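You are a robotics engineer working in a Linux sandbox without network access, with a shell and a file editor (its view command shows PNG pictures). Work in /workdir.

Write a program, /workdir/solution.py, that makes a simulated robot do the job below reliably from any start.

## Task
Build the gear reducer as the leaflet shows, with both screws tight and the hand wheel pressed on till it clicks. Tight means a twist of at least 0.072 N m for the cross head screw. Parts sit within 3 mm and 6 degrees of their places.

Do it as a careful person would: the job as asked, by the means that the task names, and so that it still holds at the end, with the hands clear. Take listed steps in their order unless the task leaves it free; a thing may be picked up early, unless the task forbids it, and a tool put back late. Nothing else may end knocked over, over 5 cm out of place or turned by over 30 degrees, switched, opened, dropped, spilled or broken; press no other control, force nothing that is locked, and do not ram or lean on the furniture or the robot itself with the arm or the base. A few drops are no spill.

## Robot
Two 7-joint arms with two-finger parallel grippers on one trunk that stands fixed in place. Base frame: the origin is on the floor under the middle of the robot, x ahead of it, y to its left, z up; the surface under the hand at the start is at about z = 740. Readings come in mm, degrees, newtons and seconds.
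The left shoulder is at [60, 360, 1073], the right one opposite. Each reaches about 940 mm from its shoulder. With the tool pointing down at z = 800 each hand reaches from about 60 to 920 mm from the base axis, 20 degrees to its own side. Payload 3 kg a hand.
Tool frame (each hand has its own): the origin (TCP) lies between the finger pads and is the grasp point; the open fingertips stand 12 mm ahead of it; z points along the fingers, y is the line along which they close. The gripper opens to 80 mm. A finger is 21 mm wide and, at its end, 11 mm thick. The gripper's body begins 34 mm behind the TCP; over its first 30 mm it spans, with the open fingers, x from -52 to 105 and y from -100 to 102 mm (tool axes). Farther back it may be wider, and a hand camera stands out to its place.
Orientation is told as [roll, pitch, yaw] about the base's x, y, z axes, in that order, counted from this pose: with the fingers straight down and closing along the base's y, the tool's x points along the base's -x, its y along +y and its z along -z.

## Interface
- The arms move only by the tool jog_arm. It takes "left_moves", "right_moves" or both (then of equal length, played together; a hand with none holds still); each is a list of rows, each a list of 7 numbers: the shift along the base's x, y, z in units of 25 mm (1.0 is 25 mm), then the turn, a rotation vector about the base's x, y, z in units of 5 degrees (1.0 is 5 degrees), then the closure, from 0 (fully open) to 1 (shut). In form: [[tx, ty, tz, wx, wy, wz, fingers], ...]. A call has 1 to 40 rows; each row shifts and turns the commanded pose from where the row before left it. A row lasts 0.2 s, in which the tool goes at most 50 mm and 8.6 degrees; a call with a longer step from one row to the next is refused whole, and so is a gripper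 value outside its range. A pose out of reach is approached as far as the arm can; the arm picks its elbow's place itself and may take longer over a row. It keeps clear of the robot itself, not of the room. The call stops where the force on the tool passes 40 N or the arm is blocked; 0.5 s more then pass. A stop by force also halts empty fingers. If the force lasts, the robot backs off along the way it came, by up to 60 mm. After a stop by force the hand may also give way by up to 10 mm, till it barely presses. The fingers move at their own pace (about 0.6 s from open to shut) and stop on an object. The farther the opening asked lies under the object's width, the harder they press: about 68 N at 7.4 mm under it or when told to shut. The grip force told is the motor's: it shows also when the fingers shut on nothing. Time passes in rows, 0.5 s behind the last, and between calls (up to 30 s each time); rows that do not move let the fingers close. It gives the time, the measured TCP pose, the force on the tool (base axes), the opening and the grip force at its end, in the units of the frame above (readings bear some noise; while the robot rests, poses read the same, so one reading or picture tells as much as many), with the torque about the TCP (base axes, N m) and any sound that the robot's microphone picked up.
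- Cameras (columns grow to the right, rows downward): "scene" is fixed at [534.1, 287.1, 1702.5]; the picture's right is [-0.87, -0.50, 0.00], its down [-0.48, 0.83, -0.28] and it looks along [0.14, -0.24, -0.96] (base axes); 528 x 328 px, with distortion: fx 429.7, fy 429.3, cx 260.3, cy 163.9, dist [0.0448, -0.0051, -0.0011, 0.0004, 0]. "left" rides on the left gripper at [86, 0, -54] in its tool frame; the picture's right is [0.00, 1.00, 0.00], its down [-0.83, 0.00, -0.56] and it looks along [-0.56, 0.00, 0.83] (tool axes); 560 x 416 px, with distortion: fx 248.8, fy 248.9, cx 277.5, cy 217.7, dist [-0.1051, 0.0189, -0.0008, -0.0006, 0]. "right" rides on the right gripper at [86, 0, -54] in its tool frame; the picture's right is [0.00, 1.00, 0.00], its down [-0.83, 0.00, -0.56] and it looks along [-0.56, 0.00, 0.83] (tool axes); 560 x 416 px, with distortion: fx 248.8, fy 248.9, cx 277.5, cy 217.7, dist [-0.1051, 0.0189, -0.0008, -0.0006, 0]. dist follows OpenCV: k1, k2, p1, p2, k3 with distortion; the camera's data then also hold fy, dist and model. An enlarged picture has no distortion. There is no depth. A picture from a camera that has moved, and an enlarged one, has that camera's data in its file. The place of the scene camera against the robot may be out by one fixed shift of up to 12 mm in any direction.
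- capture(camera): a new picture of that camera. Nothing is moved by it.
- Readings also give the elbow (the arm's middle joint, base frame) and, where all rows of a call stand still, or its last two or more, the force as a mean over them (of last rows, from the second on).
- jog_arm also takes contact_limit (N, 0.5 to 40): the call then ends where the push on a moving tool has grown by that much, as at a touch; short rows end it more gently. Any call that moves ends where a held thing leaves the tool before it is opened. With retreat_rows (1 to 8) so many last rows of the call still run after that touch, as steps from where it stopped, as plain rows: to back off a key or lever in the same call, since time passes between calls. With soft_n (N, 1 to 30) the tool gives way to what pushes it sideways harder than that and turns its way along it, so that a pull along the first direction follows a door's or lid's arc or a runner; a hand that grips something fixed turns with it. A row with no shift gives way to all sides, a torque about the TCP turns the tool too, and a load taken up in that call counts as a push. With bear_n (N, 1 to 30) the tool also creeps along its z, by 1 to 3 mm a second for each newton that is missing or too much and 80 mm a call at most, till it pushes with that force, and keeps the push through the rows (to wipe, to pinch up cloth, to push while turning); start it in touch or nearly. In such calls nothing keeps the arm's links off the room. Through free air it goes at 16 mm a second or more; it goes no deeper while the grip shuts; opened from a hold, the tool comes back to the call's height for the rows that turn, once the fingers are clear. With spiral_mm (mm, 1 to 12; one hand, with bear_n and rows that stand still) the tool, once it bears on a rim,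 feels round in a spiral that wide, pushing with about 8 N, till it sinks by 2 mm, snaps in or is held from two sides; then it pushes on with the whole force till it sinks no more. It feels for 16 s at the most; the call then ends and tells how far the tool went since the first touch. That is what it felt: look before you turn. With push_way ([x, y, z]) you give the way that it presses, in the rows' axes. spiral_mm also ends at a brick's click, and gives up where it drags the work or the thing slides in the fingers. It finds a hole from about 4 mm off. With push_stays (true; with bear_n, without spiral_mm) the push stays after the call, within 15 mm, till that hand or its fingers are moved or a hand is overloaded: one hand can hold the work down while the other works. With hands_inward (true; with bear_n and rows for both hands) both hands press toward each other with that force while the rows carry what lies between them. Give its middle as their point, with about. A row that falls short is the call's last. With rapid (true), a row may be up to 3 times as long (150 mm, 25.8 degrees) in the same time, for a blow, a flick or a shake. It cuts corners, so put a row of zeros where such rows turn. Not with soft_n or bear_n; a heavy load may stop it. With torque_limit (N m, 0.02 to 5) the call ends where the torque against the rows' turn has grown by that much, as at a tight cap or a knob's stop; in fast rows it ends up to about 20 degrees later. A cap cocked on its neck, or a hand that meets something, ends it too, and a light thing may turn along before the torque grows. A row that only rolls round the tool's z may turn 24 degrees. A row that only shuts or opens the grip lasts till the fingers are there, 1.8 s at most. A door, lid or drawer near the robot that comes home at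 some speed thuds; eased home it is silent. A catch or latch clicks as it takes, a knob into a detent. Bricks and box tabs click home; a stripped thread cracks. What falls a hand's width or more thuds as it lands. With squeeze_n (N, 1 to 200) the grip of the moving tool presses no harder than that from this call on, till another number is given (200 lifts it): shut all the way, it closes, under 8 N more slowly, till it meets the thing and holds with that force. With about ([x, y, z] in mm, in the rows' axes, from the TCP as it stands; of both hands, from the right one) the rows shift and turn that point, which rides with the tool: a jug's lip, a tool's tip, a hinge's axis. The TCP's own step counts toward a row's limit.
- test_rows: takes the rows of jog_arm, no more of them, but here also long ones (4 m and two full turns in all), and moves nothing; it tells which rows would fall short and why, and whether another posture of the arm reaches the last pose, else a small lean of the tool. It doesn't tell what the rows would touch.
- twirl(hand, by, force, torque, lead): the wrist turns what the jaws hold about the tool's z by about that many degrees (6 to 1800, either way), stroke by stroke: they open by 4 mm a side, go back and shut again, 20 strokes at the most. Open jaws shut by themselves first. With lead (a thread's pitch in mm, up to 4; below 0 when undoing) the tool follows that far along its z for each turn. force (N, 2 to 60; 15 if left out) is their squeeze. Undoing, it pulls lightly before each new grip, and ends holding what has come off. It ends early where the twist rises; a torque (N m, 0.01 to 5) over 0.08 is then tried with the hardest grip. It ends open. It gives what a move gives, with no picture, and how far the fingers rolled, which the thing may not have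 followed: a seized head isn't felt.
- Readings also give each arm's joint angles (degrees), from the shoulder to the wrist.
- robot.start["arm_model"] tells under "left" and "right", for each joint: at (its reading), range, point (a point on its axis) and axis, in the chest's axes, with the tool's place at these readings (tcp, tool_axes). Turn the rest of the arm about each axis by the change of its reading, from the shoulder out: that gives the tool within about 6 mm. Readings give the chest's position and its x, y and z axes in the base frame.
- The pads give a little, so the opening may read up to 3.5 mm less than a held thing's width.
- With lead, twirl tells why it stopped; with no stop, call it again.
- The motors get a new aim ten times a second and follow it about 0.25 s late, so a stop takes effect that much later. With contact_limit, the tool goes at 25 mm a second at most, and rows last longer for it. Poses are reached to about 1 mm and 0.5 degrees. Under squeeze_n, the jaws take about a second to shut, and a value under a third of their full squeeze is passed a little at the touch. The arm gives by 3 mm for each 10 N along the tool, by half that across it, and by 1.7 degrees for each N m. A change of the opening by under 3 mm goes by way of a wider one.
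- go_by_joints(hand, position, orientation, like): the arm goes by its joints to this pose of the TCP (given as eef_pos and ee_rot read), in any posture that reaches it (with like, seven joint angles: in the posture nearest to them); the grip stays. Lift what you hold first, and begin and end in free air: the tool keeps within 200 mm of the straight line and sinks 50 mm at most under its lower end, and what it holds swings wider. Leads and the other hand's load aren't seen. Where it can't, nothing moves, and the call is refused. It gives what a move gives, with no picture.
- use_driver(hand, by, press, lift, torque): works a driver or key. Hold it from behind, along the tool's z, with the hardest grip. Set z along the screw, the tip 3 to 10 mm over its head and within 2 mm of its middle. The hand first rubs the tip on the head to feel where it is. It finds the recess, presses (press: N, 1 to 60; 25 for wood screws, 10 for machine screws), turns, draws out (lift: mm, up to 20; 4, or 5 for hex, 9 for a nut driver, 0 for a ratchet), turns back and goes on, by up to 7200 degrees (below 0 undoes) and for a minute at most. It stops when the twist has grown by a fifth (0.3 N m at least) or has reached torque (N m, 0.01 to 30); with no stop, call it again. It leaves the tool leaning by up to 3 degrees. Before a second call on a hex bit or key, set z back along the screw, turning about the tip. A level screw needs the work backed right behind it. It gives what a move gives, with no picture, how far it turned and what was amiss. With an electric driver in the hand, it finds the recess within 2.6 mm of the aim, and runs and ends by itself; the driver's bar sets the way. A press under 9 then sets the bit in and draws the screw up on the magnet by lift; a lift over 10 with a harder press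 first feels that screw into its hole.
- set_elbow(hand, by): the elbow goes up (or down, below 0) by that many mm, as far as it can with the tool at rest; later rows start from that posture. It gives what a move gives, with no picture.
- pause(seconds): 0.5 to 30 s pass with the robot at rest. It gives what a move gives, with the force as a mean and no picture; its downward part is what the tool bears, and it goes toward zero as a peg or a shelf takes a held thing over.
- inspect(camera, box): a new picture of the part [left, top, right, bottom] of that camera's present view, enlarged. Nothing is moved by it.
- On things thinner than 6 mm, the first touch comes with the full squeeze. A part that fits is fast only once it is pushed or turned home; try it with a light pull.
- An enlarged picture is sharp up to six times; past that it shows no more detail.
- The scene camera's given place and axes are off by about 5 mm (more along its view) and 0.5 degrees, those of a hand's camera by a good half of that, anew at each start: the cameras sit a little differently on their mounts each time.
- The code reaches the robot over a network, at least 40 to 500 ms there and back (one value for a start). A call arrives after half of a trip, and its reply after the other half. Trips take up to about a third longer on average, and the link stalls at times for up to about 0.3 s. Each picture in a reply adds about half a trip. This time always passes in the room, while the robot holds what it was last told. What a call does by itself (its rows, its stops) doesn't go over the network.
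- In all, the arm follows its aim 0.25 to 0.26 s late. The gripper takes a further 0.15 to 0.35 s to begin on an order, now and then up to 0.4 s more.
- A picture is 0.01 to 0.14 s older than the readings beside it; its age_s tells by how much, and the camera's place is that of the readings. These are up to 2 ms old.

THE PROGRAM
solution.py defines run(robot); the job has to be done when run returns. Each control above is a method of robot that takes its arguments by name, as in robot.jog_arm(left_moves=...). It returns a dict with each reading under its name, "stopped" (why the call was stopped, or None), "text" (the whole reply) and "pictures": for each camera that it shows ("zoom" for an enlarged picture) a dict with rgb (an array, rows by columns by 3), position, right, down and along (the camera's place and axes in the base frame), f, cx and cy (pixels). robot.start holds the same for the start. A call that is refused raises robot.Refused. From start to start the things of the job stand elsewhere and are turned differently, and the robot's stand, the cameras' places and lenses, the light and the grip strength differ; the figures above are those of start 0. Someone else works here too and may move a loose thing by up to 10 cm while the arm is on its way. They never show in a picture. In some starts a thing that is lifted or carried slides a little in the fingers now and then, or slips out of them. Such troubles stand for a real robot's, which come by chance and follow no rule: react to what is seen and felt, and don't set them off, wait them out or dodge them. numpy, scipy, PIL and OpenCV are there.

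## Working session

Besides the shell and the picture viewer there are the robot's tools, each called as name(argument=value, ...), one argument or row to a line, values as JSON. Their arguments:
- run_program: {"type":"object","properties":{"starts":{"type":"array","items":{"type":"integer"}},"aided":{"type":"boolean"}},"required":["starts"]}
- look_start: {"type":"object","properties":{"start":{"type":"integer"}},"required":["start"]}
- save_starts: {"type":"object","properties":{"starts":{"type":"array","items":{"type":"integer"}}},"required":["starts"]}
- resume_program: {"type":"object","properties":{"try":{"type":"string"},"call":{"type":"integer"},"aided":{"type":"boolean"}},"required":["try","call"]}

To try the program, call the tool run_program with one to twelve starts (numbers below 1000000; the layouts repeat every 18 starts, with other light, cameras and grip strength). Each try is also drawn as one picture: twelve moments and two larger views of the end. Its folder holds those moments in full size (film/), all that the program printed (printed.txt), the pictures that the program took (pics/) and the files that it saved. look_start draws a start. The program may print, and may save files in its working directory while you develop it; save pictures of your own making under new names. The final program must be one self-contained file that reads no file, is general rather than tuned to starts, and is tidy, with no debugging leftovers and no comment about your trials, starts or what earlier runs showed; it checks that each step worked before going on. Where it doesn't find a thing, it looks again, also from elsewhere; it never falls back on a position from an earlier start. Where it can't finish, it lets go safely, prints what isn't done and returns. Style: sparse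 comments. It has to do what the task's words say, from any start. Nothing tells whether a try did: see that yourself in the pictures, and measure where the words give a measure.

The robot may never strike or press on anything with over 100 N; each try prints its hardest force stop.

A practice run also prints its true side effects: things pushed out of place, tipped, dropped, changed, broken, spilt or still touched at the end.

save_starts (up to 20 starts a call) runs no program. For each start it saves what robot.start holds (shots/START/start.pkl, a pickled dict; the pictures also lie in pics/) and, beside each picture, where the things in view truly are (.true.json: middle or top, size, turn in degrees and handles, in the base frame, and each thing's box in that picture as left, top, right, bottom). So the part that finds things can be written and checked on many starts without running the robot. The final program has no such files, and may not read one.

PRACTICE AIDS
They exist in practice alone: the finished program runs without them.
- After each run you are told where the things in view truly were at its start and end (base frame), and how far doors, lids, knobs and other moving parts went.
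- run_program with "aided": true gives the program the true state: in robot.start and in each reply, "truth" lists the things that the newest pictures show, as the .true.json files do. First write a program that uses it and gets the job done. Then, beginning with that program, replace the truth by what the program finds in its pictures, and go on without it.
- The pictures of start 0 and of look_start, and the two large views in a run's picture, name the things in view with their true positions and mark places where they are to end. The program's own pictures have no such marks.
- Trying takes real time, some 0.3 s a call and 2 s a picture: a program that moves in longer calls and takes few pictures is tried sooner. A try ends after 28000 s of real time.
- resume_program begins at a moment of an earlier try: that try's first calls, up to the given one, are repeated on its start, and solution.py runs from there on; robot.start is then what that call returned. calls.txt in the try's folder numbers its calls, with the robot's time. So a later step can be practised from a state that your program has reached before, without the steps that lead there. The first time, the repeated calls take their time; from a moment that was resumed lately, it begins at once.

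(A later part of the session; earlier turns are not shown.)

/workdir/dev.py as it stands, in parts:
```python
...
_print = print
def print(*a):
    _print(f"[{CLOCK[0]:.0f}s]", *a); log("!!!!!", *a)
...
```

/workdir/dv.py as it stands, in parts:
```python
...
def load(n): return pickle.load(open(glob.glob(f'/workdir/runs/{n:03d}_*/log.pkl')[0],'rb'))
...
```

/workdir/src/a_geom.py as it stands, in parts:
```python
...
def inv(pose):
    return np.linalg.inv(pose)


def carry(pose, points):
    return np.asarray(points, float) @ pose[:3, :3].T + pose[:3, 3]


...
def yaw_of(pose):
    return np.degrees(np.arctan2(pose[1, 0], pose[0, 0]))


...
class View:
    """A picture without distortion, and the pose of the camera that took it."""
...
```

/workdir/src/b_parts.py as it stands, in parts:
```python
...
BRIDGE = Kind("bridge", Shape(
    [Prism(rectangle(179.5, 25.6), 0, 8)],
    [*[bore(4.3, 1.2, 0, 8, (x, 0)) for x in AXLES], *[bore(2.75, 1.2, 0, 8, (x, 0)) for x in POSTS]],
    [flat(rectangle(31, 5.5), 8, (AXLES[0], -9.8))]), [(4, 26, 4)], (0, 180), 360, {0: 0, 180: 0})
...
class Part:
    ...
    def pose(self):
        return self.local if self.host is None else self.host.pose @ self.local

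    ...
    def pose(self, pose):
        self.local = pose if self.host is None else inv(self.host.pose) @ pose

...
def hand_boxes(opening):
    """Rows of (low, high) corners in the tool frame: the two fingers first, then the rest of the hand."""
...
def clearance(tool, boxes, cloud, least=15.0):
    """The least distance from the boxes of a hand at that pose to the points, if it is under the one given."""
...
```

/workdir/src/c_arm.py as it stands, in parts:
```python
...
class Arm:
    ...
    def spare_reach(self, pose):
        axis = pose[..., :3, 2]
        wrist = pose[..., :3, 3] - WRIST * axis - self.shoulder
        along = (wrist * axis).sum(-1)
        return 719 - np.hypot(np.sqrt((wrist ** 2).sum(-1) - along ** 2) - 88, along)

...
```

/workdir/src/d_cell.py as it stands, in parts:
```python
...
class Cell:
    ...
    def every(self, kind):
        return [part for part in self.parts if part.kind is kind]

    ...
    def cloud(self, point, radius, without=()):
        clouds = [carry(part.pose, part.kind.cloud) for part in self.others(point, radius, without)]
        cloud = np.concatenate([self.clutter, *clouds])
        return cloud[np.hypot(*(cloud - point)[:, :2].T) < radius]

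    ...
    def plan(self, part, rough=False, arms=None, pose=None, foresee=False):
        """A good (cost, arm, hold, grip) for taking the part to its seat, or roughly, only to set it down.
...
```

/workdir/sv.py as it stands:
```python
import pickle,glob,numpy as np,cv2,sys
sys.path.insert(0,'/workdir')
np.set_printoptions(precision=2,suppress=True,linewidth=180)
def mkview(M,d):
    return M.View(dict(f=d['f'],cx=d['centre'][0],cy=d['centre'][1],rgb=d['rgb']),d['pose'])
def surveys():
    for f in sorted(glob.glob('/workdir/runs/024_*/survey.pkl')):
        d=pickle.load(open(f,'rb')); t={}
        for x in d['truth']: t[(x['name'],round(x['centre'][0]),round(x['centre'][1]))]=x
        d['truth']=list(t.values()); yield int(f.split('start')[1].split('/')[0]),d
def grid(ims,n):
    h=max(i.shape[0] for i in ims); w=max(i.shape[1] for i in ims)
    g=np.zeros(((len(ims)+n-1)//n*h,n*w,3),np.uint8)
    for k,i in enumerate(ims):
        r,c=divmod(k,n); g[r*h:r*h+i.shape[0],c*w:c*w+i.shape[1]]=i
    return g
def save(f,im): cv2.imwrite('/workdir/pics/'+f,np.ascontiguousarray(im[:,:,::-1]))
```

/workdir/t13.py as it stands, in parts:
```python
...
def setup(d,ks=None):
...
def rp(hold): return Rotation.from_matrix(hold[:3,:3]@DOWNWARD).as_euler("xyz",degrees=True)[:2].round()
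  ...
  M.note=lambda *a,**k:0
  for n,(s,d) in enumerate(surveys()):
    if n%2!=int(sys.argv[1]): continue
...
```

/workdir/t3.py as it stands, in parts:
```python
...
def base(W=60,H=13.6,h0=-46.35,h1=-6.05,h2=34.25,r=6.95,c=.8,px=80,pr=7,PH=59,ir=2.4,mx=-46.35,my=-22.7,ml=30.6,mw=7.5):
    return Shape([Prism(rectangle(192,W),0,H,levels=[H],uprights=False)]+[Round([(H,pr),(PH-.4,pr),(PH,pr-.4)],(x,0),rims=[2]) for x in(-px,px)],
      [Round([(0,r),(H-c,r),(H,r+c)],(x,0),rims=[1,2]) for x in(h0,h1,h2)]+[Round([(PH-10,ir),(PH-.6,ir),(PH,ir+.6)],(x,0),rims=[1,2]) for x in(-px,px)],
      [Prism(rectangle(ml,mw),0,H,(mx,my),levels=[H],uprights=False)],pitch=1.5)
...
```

```bash
cd /workdir && ls runs/029_start1/pics | grep -v zoom | head -14 | tr '\n' ' '; cat runs/029_start1/pics/008_right.json; ls shots/1 shots/1/pics; python3 -c "
import json;d=json.load(open('shots/1/pics/000_scene.true.json'));print(type(d)); 
for t in (d if isinstance(d,list) else d.get('things',d)): print(t)" | cut -c1-220 | head -20
```

```text
000_left.json 000_left.png 000_right.json 000_right.png 000_scene.json 000_scene.png 009_right.json 009_right.png 027_right.json 027_right.png 031_left.json 031_left.png 051_right.json 051_right.png shots/1:
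pics
start.pkl

shots/1/pics:
000_left.json
000_left.png
000_left.true.json
000_right.json
000_right.png
000_right.true.json
000_scene.json
000_scene.png
000_scene.true.json
<class 'dict'>
{'name': 'reducer base', 'centre': [708.0, 22.0, 769.0], 'size': [192.0, 60.0, 59.0], 'yaw': -78.0, 'tilt': 0, 'foot_top_z': [740.0, 799.0], 'box': [256, 174, 331, 234]}
{'name': 'flanged bush', 'centre': [724.0, 213.0, 748.0], 'size': [20.0, 20.0, 17.0], 'yaw': -91.0, 'tilt': 0, 'foot_top_z': [740.0, 757.0], 'box': [217, 220, 225, 229]}
{'name': 'input shaft', 'centre': [830.0, 387.0, 783.0], 'size': [10.0, 12.0, 78.0], 'yaw': -68.0, 'tilt': 0, 'foot_top_z': [744.0, 822.0], 'box': [131, 204, 142, 215]}
{'name': 'flanged bush', 'centre': [743.0, 161.0, 748.0], 'size': [20.0, 20.0, 17.0], 'yaw': -81.0, 'tilt': 0, 'foot_top_z': [740.0, 757.0], 'box': [234, 206, 242, 215]}
{'name': 'short shaft', 'centre': [846.0, 347.0, 774.0], 'size': [10.0, 12.0, 60.0], 'yaw': -68.0, 'tilt': 0, 'foot_top_z': [744.0, 804.0], 'box': [148, 194, 156, 203]}
{'name': 'flanged bush', 'centre': [713.0, 277.0, 748.0], 'size': [20.0, 20.0, 17.0], 'yaw': -104.0, 'tilt': 0, 'foot_top_z': [740.0, 757.0], 'box': [194, 235, 202, 244]}
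{'name': 'short shaft', 'centre': [863.0, 307.0, 774.0], 'size': [10.0, 12.0, 60.0], 'yaw': -68.0, 'tilt': 0, 'foot_top_z': [744.0, 804.0], 'box': [161, 182, 169, 191]}
{'name': 'pinion gear', 'centre': [574.0, 84.0, 757.0], 'size': [32.0, 31.0, 35.0], 'yaw': -119.0, 'tilt': 0, 'foot_top_z': [740.0, 775.0], 'box': [286, 255, 300, 269]}
{'name': 'double gear', 'centre': [671.0, 350.0, 757.0], 'size': [56.0, 56.0, 35.0], 'yaw': -95.0, 'tilt': 0, 'foot_top_z': [740.0, 775.0], 'box': [163, 255, 188, 280]}
{'name': 'gear spacer', 'centre': [578.0, -92.0, 747.0], 'size': [19.0, 19.0, 13.0], 'yaw': -67.0, 'tilt': 0, 'foot_top_z': [740.0, 753.0], 'box': [353, 229, 361, 237]}
{'name': 'output gear', 'centre': [646.0, -205.0, 751.0], 'size': [56.0, 56.0, 22.0], 'yaw': -117.0, 'tilt': 0, 'foot_top_z': [740.0, 762.0], 'box': [372, 182, 395, 203]}
{'name': 'bearing bridge', 'centre': [862.0, 38.0, 758.0], 'size': [180.0, 26.0, 8.0], 'yaw': -103.0, 'tilt': 0, 'foot_top_z': [754.0, 762.0], 'box': [230, 142, 299, 162]}
{'name': 'hand wheel', 'centre': [622.0, -45.0, 749.0], 'size': [30.0, 30.0, 18.0], 'yaw': -75.0, 'tilt': 0, 'foot_top_z': [740.0, 758.0], 'box': [326, 217, 339, 230]}cat: runs/029_start1/pics/008_right.json: No such file or directory
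```

```bash
cd /workdir && cat >> sv.py <<'E'
import json,os
def more_surveys(M):
    for s,run in ((0,'028_start0'),(1,'029_start1'),(11,'029_start11'),(13,'029_start13'),(15,'029_start15'),(17,'029_start17')):
        views=[]
        for f in sorted(glob.glob(f'/workdir/runs/{run}/pics/*t.json'))[2:5]:
            j=json.load(open(f)); j=j.get('camera',j); j['rgb']=cv2.imread(f[:-4]+'png')[:,:,::-1]
            v=M.View(j); views.append(dict(rgb=v.rgb,f=v.f,centre=v.centre,pose=v.pose,tool=v.pose@np.linalg.inv(M.MOUNT),opening=80.))
        t={}
        for cam in ('scene','left','right'):
            d=json.load(open(f'/workdir/shots/{s}/pics/000_{cam}.true.json')); d=d.get('things',d)
            for x in d: t[(x['name'],round(x['centre'][0]),round(x['centre'][1]))]=x
        yield s,dict(views=views,truth=list(t.values()))
def all_surveys(M): return sorted([*surveys(),*more_surveys(M)],key=lambda e:e[0]%18)
E
sed -i 's/enumerate(surveys())/enumerate(all_surveys(M))/' t13.py
cat > t24.py <<'E'
from t13 import *
M.note=lambda *a,**k:0
for s,d in all_surveys(M):
    if s%18 not in (1,7,17,0,11,13,15): continue
    job=setup(d); c=job.cell; br=c.every(BRIDGE)[0]
    M._print(s,[p.kind.name for p in c.parts if not p.known],'base',c.base.pose[:2,3],round(yaw_of(c.base.pose)),'bridge',br.pose[:2,3],round(yaw_of(br.pose)))
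    for arm in c.arms:
        cost,a,hold,grip=c.plan(br,True,[arm])
        if a: M._print('  ',arm.name,round(cost),rp(hold),carry(inv(hold),grip.point),round(arm.spare_reach(br.pose@hold)),'gap',round(clearance(br.pose@hold,hand_boxes(36),c.cloud(br.middle,200,[br])),1))
E
python3 t24.py
```

```text
0 [] base [664.  53.] -68 bridge [799. -17.] -67
   left 19 [-3. -8.] [-35.65  -0.    12.51] 11 gap 4.4
   right 19 [-6. -8.] [ 0.  -0.   7.5] 6 gap 3.4
1 [] base [708.  22.] -78 bridge [862.  38.] -103
115 [] base [721.  31.] -109 bridge [866.  62.] -85
11 [] base [660.  29.] -90 bridge [785. -22.] -110
   left 16 [9. 0.] [0.  0.  7.5] 10 gap 7.2
   right 8 [ 0. -8.] [0. 0. 6.] 18 gap 7.8
13 [] base [672.  36.] -87 bridge [794.   8.] -66
   left 9 [ 0. -8.] [-17.82   0.     6.51] 18 gap 5.8
   right 17 [-9.  0.] [-0.  -0.   7.5] 9 gap 7.2
15 [] base [661.  57.] -111 bridge [840.  61.] -90
   left 20 [ 9. -8.] [-17.82   0.     6.51] 6 gap 2.5
17 [] base [702.  72.] -63 bridge [820.  22.] -92
   left 19 [ 6. -8.] [-35.65  -0.    11.01] 8 gap 5.6
   right 27 [ -4. -32.] [-30.53   0.    26.58] 8 gap 5.4
```

```bash
cd /workdir && ls && wc -l src/*.py dev.py && cat build.sh exp0.py lg.sh && cat src/a_geom.py
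```

```text
__pycache__
build.sh
dev.py
dv.py
exp.py
exp0.py
exp1.py
exp2.py
exp_head.py
exp_tail.py
he.pkl
lg.sh
lib0.py
o0.txt
o1.txt
pics
runs
sheet.py
shots
solution.py
src
src_bak1
src_bak2
start0
sv.py
t1.py
t10.py
t11.py
t12.py
t13.py
t14.py
t15.py
t16.py
t17.py
t18.py
t19.py
t2.py
t20.py
t21.py
t22.py
t23.py
t24.py
t3.py
t4.py
t5.py
t6.py
t7.py
t8.py
t9.py
tab.py
  405 src/a_geom.py
  232 src/b_parts.py
  194 src/c_arm.py
  253 src/d_cell.py
  348 src/e_find.py
  341 src/f_job.py
   97 dev.py
 1870 total
#!/bin/bash
cd /workdir; cat src/[a-y]_*.py dev.py > solution.py
if [ -n "$2" ]; then echo "STATE = '$(base64 -w0 $2)'" >> solution.py; else echo "STATE = None" >> solution.py; fi
cat ${1:-exp.py} >> solution.py; python3 -m py_compile solution.py

#!/bin/bash
# lg.sh dir from to
sed -e 's/  */ /g' -e 's/\[ /[/g' $1/log.txt | awk -v a="$2" -v b="$3" '{ if (match($0,/^\[[0-9]+s/)) t=substr($0,2,RLENGTH-2)+0; if (t>=a && t<=b) print }' | cut -c1-${4:-190}
import functools
import itertools

import cv2
import numpy as np
from scipy import ndimage
from scipy.spatial import cKDTree
from scipy.spatial.transform import Rotation

TABLE = 740.0
UP = np.array([0.0, 0.0, 1.0])
DOWNWARD = np.diag([-1.0, 1.0, -1.0])


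# ---------------------------------------------------------------- geometry

def rot(vector):
    return Rotation.from_rotvec(np.asarray(vector, float), degrees=True).as_matrix()


def rotvec(matrix):
    return Rotation.from_matrix(matrix[:3, :3]).as_rotvec(degrees=True)


def frame(place=(0, 0, 0), turn=None):
    pose = np.eye(4)
    pose[:3, 3] = place
    if turn is not None:
        pose[:3, :3] = turn if np.ndim(turn) == 2 else rot([0, 0, turn])
    return pose


def inv(pose):
    return np.linalg.inv(pose)


def carry(pose, points):
    return np.asarray(points, float) @ pose[:3, :3].T + pose[:3, 3]


def shifted(pose, by):
    return frame(by) @ pose


def raised(pose, height):
    return shifted(pose, height * UP)


def nudged(pose, step):
    """The pose shifted by step[:3] and turned about its own origin by step[3:], in the outer axes."""
    return frame(pose[:3, 3] + step[:3], rot(step[3:]) @ pose[:3, :3])


def difference(a, b):
    return np.r_[a[:3, 3] - b[:3, 3], rotvec(a[:3, :3] @ b[:3, :3].T)]


def yaw_of(pose):
    return np.degrees(np.arctan2(pose[1, 0], pose[0, 0]))


def turn_between(a, b):
    axis = np.cross(a, b)
    return rot(axis * np.degrees(np.arctan2(norm(axis), a @ b)) / max(norm(axis), 1e-9))


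def lean_of(pose):
    return np.degrees(np.arccos(np.clip(pose[2, 2], -1, 1)))


def wrap(angle, period=360.0):
    return (angle + period / 2) % period - period / 2


def norm(vector):
    return float(np.linalg.norm(vector))


def polar(radius, degrees):
    angle = np.radians(degrees)
    return np.stack([radius * np.cos(angle), radius * np.sin(angle)], -1)


# ---------------------------------------------------------------- shapes

class Round:
    """A body of revolution; the profile lists (z, radius) from the bottom up."""

    def __init__(self, profile, at=(0, 0), rims=None):
        self.z, self.r = np.array(profile, float).T
        self.at, self.low, self.high = np.array(at, float), self.z[0], self.z[-1]
        self.rims = range(len(profile)) if rims is None else rims

    def contains(self, points):
        z = points[..., 2]
        away = np.hypot(points[..., 0] - self.at[0], points[..., 1] - self.at[1])
        return away < np.interp(z, self.z, self.r, left=0, right=0)

    def lines(self, eye, pitch, hollow):
        for i in self.rims:
            count = max(16, int(2 * np.pi * self.r[i] / pitch))
            angles = np.arange(count) * 360 / count
            yield (np.c_[self.at + polar(self.r[i], angles), np.full(count, self.z[i])],
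                   np.c_[polar(1, angles + 90), np.zeros(count)])
        toward = eye[:2] - self.at
        for i in range(len(self.z) - 1):
            if not hollow and self.r[i] == self.r[i + 1] and norm(toward) > 2 * self.r[i]:
                middle = np.degrees(np.arctan2(toward[1], toward[0]))
                half = np.degrees(np.arccos(self.r[i] / norm(toward)))
                for side in self.at + polar(self.r[i], np.array([middle - half, middle + half])):
                    yield segment([*side, self.z[i]], [*side, self.z[i + 1]], pitch)


class Prism:
    """An upright prism whose outline can be seen whole from its middle."""

    def __init__(self, outline, low, high, at=(0, 0), levels=None, uprights=True):
        self.at = np.array(at, float)
        self.outline = np.array(outline, float)
        self.low, self.high, self.uprights = low, high, uprights
        self.levels = (low, high) if levels is None else levels
        after = np.roll(self.outline, -1, 0)
        dense = np.concatenate([np.linspace(a, b, 60) for a, b in zip(self.outline, after)])
        self.reach = np.interp(np.linspace(-np.pi, np.pi, 1441), np.arctan2(dense[:, 1], dense[:, 0]),
                               np.hypot(*dense.T), period=2 * np.pi)

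    def contains(self, points):
        x, y, z = points[..., 0] - self.at[0], points[..., 1] - self.at[1], points[..., 2]
        reach = self.reach[np.rint(np.arctan2(y, x) * 720 / np.pi + 720).astype(int)]
        return (z > self.low) & (z < self.high) & (np.hypot(x, y) < reach)

    def lines(self, eye, pitch, hollow):
        corners = self.outline + self.at
        for a, b in zip(corners, np.roll(corners, -1, 0)):
            for z in self.levels:
                yield segment([*a, z], [*b, z], pitch)
            if self.uprights:
                yield segment([*a, self.low], [*a, self.high], pitch)


class Strokes:
    """Free lines that only count as edges."""

    def __init__(self, pairs):
        self.pairs = pairs

    def lines(self, eye, pitch, hollow):
        return [segment(a, b, pitch) for a, b in self.pairs]


def segment(a, b, pitch):
    a, b = np.array(a, float), np.array(b, float)
    count = max(1, int(norm(b - a) / pitch))
    share = (np.arange(count) + 0.5)[:, None] / count
    return a + share * (b - a), np.tile((b - a) / norm(b - a), (count, 1))


def rectangle(length, width):
    return np.array([[1, 1], [-1, 1], [-1, -1], [1, -1]]) * [length / 2, width / 2]


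def hexagon(across, turn=0.0):
    return polar(across / np.sqrt(3), np.arange(6) * 60 + turn)


class Shape:
    def __init__(self, bodies, holes=(), marks=(), pitch=1.0):
        self.bodies, self.holes, self.marks, self.pitch = bodies, holes, marks, pitch

    def contains(self, points):
        inside = np.zeros(points.shape[:-1], bool)
        for body in self.bodies:
            inside |= body.contains(points)
        for hole in self.holes:
            inside[inside] = ~hole.contains(points[inside])
        return inside

    def edges(self, eye):
        lines = [line for group in (self.bodies, self.holes, self.marks) for item in group
                 for line in item.lines(eye, self.pitch, group is self.holes)]
        return [np.concatenate(part) for part in zip(*lines)]


class Group:
    """Shapes that keep their places among each other, given as (shape, pose) pairs."""

    def __init__(self, members):
        self.members = members

    def contains(self, points):
        return np.any([shape.contains(carry(inv(pose), points)) for shape, pose in self.members], 0)

    def edges(self, eye):
        lines = [(pose, *shape.edges(carry(inv(pose), eye))) for shape, pose in self.members]
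        return (np.concatenate([carry(pose, points) for pose, points, _ in lines]),
                np.concatenate([ways @ pose[:3, :3].T for pose, _, ways in lines]))


RAY = np.r_[0.5:6:0.5, 6:30:1.0, 30:170:2.5]


def unhidden(points, eye, scene):
    """Which points can be seen from the eye past the (shape, pose) pairs of the scene."""
    way = eye - points
    way /= np.linalg.norm(way, axis=1, keepdims=True)
    seen = np.ones(len(points), bool)
    for shape, pose in scene:
        back = inv(pose)
        rays = carry(back, points[seen])[:, None] + (way[seen] @ back[:3, :3].T)[:, None] * RAY[:, None]
        seen[seen] = ~shape.contains(rays).any(1)
    return seen


# ---------------------------------------------------------------- pictures

class View:
    """A picture without distortion, and the pose of the camera that took it."""

    def __init__(self, picture, pose=None):
        self.f, self.centre = picture["f"], np.array([picture["cx"], picture["cy"]])
        self.rgb = np.ascontiguousarray(picture["rgb"])
        if picture.get("dist") is not None:
            lens = np.array([[self.f, 0, picture["cx"]], [0, picture["fy"], picture["cy"]], [0, 0, 1]])
            self.rgb = cv2.undistort(self.rgb, lens, np.array(picture["dist"], float))
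        if pose is None:
            pose = frame(picture["position"], np.array([picture[k] for k in ("right", "down", "along")]).T)
        self.pose = pose
        self.size = np.array(self.rgb.shape[1::-1])
        self.tone = cv2.GaussianBlur(self.rgb.astype(np.float32) + 25, (0, 0), 0.7)

    @property
    def eye(self):
        return self.pose[:3, 3]

    @property
    def pixels(self):
        return np.stack(np.meshgrid(*map(np.arange, self.size)), -1)

    def project(self, points):
        local = (points - self.eye) @ self.pose[:3, :3]
        return self.centre + self.f * local[..., :2] / np.maximum(local[..., 2:], 1)

    def ground(self, pixels, z):
        flat = (np.asarray(pixels, float) - self.centre) / self.f
        way = np.concatenate([flat, np.ones(flat.shape[:-1] + (1,))], -1) @ self.pose[:3, :3].T
        return self.eye + way * (z - self.eye[2]) / way[..., 2:]

    def shows(self, pixels, margin=3):
        return ((pixels > margin) & (pixels < self.size - 1 - margin)).all(-1)

    def scale(self, point):
        return self.f / ((point - self.eye) @ self.pose[:3, 2])

    def sample(self, pixels, image=None):
        image = self.tone if image is None else image
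        flat = pixels.reshape(-1, 2).astype(np.float32)
        rows = np.resize(flat, (len(flat) // 4096 + 1, 4096, 2))
        values = cv2.remap(image, rows, None, cv2.INTER_LINEAR, borderMode=cv2.BORDER_REPLICATE)
        return values.reshape(-1, *image.shape[2:])[:len(flat)].reshape(pixels.shape[:-1] + image.shape[2:])

    def from_above(self, point, size, scale):
        """What the camera would show round the point if it looked straight down, in so many pixels a mm."""
        pose, count = frame(self.eye, DOWNWARD), int(size * scale)
        x, y, depth = carry(inv(pose), point) * scale
        flat = View({"rgb": np.zeros((count, count, 3)), "f": depth, "cx": count / 2 - x, "cy": count / 2 - y}, pose)
        smooth = cv2.GaussianBlur(self.tone, (0, 0), 0.4 * self.scale(point) / scale)
        flat.tone = self.sample(self.project(flat.ground(flat.pixels, point[2])), smooth)
        return flat


def outline(view, shape, pose, scene=()):
    """The shape's edge points that the view shows, and their directions, in the shape's frame."""
    points, ways = shape.edges(carry(inv(pose), view.eye))
    world = carry(pose, points)
    keep = view.shows(view.project(world))
    keep[keep] = unhidden(world[keep], view.eye, [(shape, pose), *scene])
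    return points[keep], ways[keep]


def across(view, pose, points, ways):
    pixels = view.project(carry(pose, points))
    along = view.project(carry(pose, points + 0.05 * ways)) - pixels
    along /= np.linalg.norm(along, axis=1, keepdims=True) + 1e-9
    return pixels, np.c_[-along[:, 1], along[:, 0]]


def nearest_edges(view, pixels, normals, reach):
    """Offset along each normal to the likeliest edge in the picture, and that edge's strength."""
    steps = np.arange(-np.ceil(reach) - 1.5, np.ceil(reach) + 2, 0.5)
    line = pixels[:, None] + steps[:, None] * normals[:, None]
    aside = normals[:, None, ::-1] * [1, -1]
    tone = sum(view.sample(line + k * aside) for k in (-1.2, 0, 1.2)) / 3
    slope = np.linalg.norm((tone[:, 2:] - tone[:, :-2]) / tone.mean(1, keepdims=True), axis=2)
    before, middle, after = slope[:, :-2], slope[:, 1:-1], slope[:, 2:]
    peaks = (middle > before) & (middle >= after)
    best = np.argmax(peaks * np.sqrt(middle) * np.exp(-(steps[2:-2] / reach) ** 2), 1)
    before, middle, after, peaks = (a[np.arange(len(best)), best] for a in (before, middle, after, peaks))
    offset = steps[2:-2][best] + 0.25 * (after - before) / np.maximum(2 * middle - before - after, 1e-6)
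    return offset * peaks, middle * peaks


class Fit:
    """A measured pose, the share of its edge points that the pictures bear out, and how many there are."""

    def __init__(self, pose, support, count):
        self.pose, self.support, self.count = pose, support, count


def fit(views, shape, pose, slack, scene=(), reach=2.0, pivot=(0, 0, 0), expect=None):
    """Fits the shape's edges to the pictures; slack tells how far the pivot may be off (mm, degrees)."""
    back = frame(-np.asarray(pivot, float))
    start, pose = (pose if expect is None else expect) @ frame(pivot), pose @ frame(pivot)
    prior = np.diag(1 / np.square(np.asarray(slack, float)))
    for stage, window in enumerate(np.geomspace(reach, min(reach, 0.3), 8)):
        if stage % 3 == 0:
            seen = [outline(view, shape, pose @ back, scene) for view in views]
        terms = []
        for view, (points, ways) in zip(views, seen):
            if len(points) < 8:
                continue
            points = points - pivot
            pixels, normals = across(view, pose, points, ways)
            width = max(2.0, window * view.scale(pose[:3, 3]))
            offset, strength = nearest_edges(view, pixels, normals, width)
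            slopes = np.stack([((view.project(carry(nudged(pose, step), points)) - pixels) * normals).sum(1)
                               for step in np.eye(6) * 0.01], 1) / 0.01
            terms.append((slopes, offset, strength, np.full(len(offset), width)))
        if not terms:
            return Fit(pose @ back, 0.0, 0)
        slopes, offset, strength, width = (np.concatenate(part) for part in zip(*terms))
        step = np.zeros(6)
        for _ in range(4):
            miss = offset - slopes @ step
            weight = np.clip(strength / 0.1, 0, 1) / (1 + (3 * miss / width) ** 2) * 4 / width ** 2
            hessian = slopes.T @ (slopes * weight[:, None]) + prior
            step = np.linalg.solve(hessian, slopes.T @ (weight * offset) - prior @ difference(pose, start))
        pose = nudged(pose, step)
    support = np.mean((np.abs(miss) < 0.5 * width) & (strength > 0.025))
    return Fit(pose @ back, support, len(miss))


def edge_maps(view, blur):
    """For twelve directions, how clearly an edge runs across that direction at each pixel."""
    tone = np.log(cv2.GaussianBlur(view.tone, (0, 0), blur))
    gx, gy = (cv2.Sobel(tone, cv2.CV_32F, *order) * (np.hypot(blur, 1) / 8) for order in ((1, 0), (0, 1)))
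    xx, xy, yy = (gx * gx).sum(2), (gx * gy).sum(2), (gy * gy).sum(2)
    sizes = [np.sqrt(np.maximum(c * c * xx + 2 * c * s * xy + s * s * yy, 0))
             for c, s in polar(1, np.arange(12) * 15).astype(np.float32)]
    return [(sizes[i] - sizes[i - 6]) / (sizes[i] + sizes[i - 6] + 0.04) for i in range(12)]


def map_numbers(normals):
    return np.rint(np.arctan2(normals[:, 1], normals[:, 0]) * 12 / np.pi).astype(int) % 12


def search(view, shape, poses, radius, scene=(), grain=0.5, level=True):
    """Shifts each pose by up to radius mm, level or across the view; gives (score, pose), best first."""
    scale = view.scale(poses[0][:3, 3])
    blur = max(0.8, grain * scale)
    maps = np.pad(edge_maps(view, blur), ((0, 0), (1, 1), (1, 1)))
    steps = np.linspace(-radius, radius, 2 * int(np.ceil(radius * scale / max(1.0, 0.8 * blur))) + 1)
    shifts = np.array(list(itertools.product(steps, steps))) @ (np.eye(3) if level else view.pose[:3, :3].T)[:2]
    moves = (shifts @ view.pose[:3, :3]).astype(np.float32)
    found = []
    for pose in poses:
        points, ways = outline(view, shape, pose, scene)
        if len(points) < 8:
            continue
        every = 1 + len(points) // 500
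        layers = map_numbers(across(view, pose, points[::every], ways[::every])[1])
        local = carry(inv(view.pose) @ pose, points[::every]).astype(np.float32)
        x, y, depth = (local[:, k] + moves[:, k, None] for k in range(3))
        u, v = (np.clip(float(view.f) * a / depth + float(centre + 1.5), 0, size + 1).astype(np.int32)
                for a, centre, size in zip((x, y), view.centre, view.size.tolist()))
        score = maps[layers, v, u].mean(1)
        found.append((float(score.max()), shifted(pose, shifts[np.argmax(score)])))
    return sorted(found, key=lambda entry: -entry[0]) or [(0.0, poses[0])]


def sweep(view, kind, point, radius, explained):
    """Slides a part's sketch over the point's level, turned every way; edges at the explained points don't
    count. Gives (evidence, pose) for the best place of each turn."""
    scale = 1.3 / kind.grain
    flat = view.from_above(point, 2 * radius + 1.3 * kind.size, scale)
    free = np.full(flat.size, 100, np.uint8)
    for pixel in np.rint(flat.project(explained)).astype(int).tolist():
        cv2.circle(free, pixel, round(max(1.0, scale)), 0, -1)
    steps = int(radius * scale)
    maps = (np.array(edge_maps(flat, 0.8)) * free).astype(np.int16)
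    windows = np.lib.stride_tricks.sliding_window_view(maps, (2 * steps + 1,) * 2, axis=(1, 2))
    facing, centred = frame(point, turn_between(UP, flat.eye - point)), frame(-kind.middle)
    found = []
    for attitude in kind.attitudes:
        points, ways = outline(flat, kind.sketch, facing @ attitude @ centred)
        for turn in np.linspace(0, 360, int(2 * kind.size / kind.grain), endpoint=False):
            pose = facing @ frame(turn=turn) @ attitude
            pixels, normals = across(flat, pose @ centred, points, ways)
            u, v = np.clip(np.rint(pixels).astype(int) - steps, 0, windows.shape[1] - 1).T
            cells = np.unique(np.ravel_multi_index((map_numbers(normals), v, u), windows.shape[:3]))
            evidence = windows[np.unravel_index(cells, windows.shape[:3])].sum(0, dtype=np.int32)
            best = np.unravel_index(np.argmax(evidence), evidence.shape)
            place = flat.ground(flat.project(point) + best[::-1] - steps, point[2])
            seen_from_there = turn_between(point - flat.eye, place - flat.eye) @ pose[:3, :3]
            found.append((evidence[best] / 100 / np.sqrt(len(cells)), frame(place, seen_from_there) @ centred))
    return found
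```

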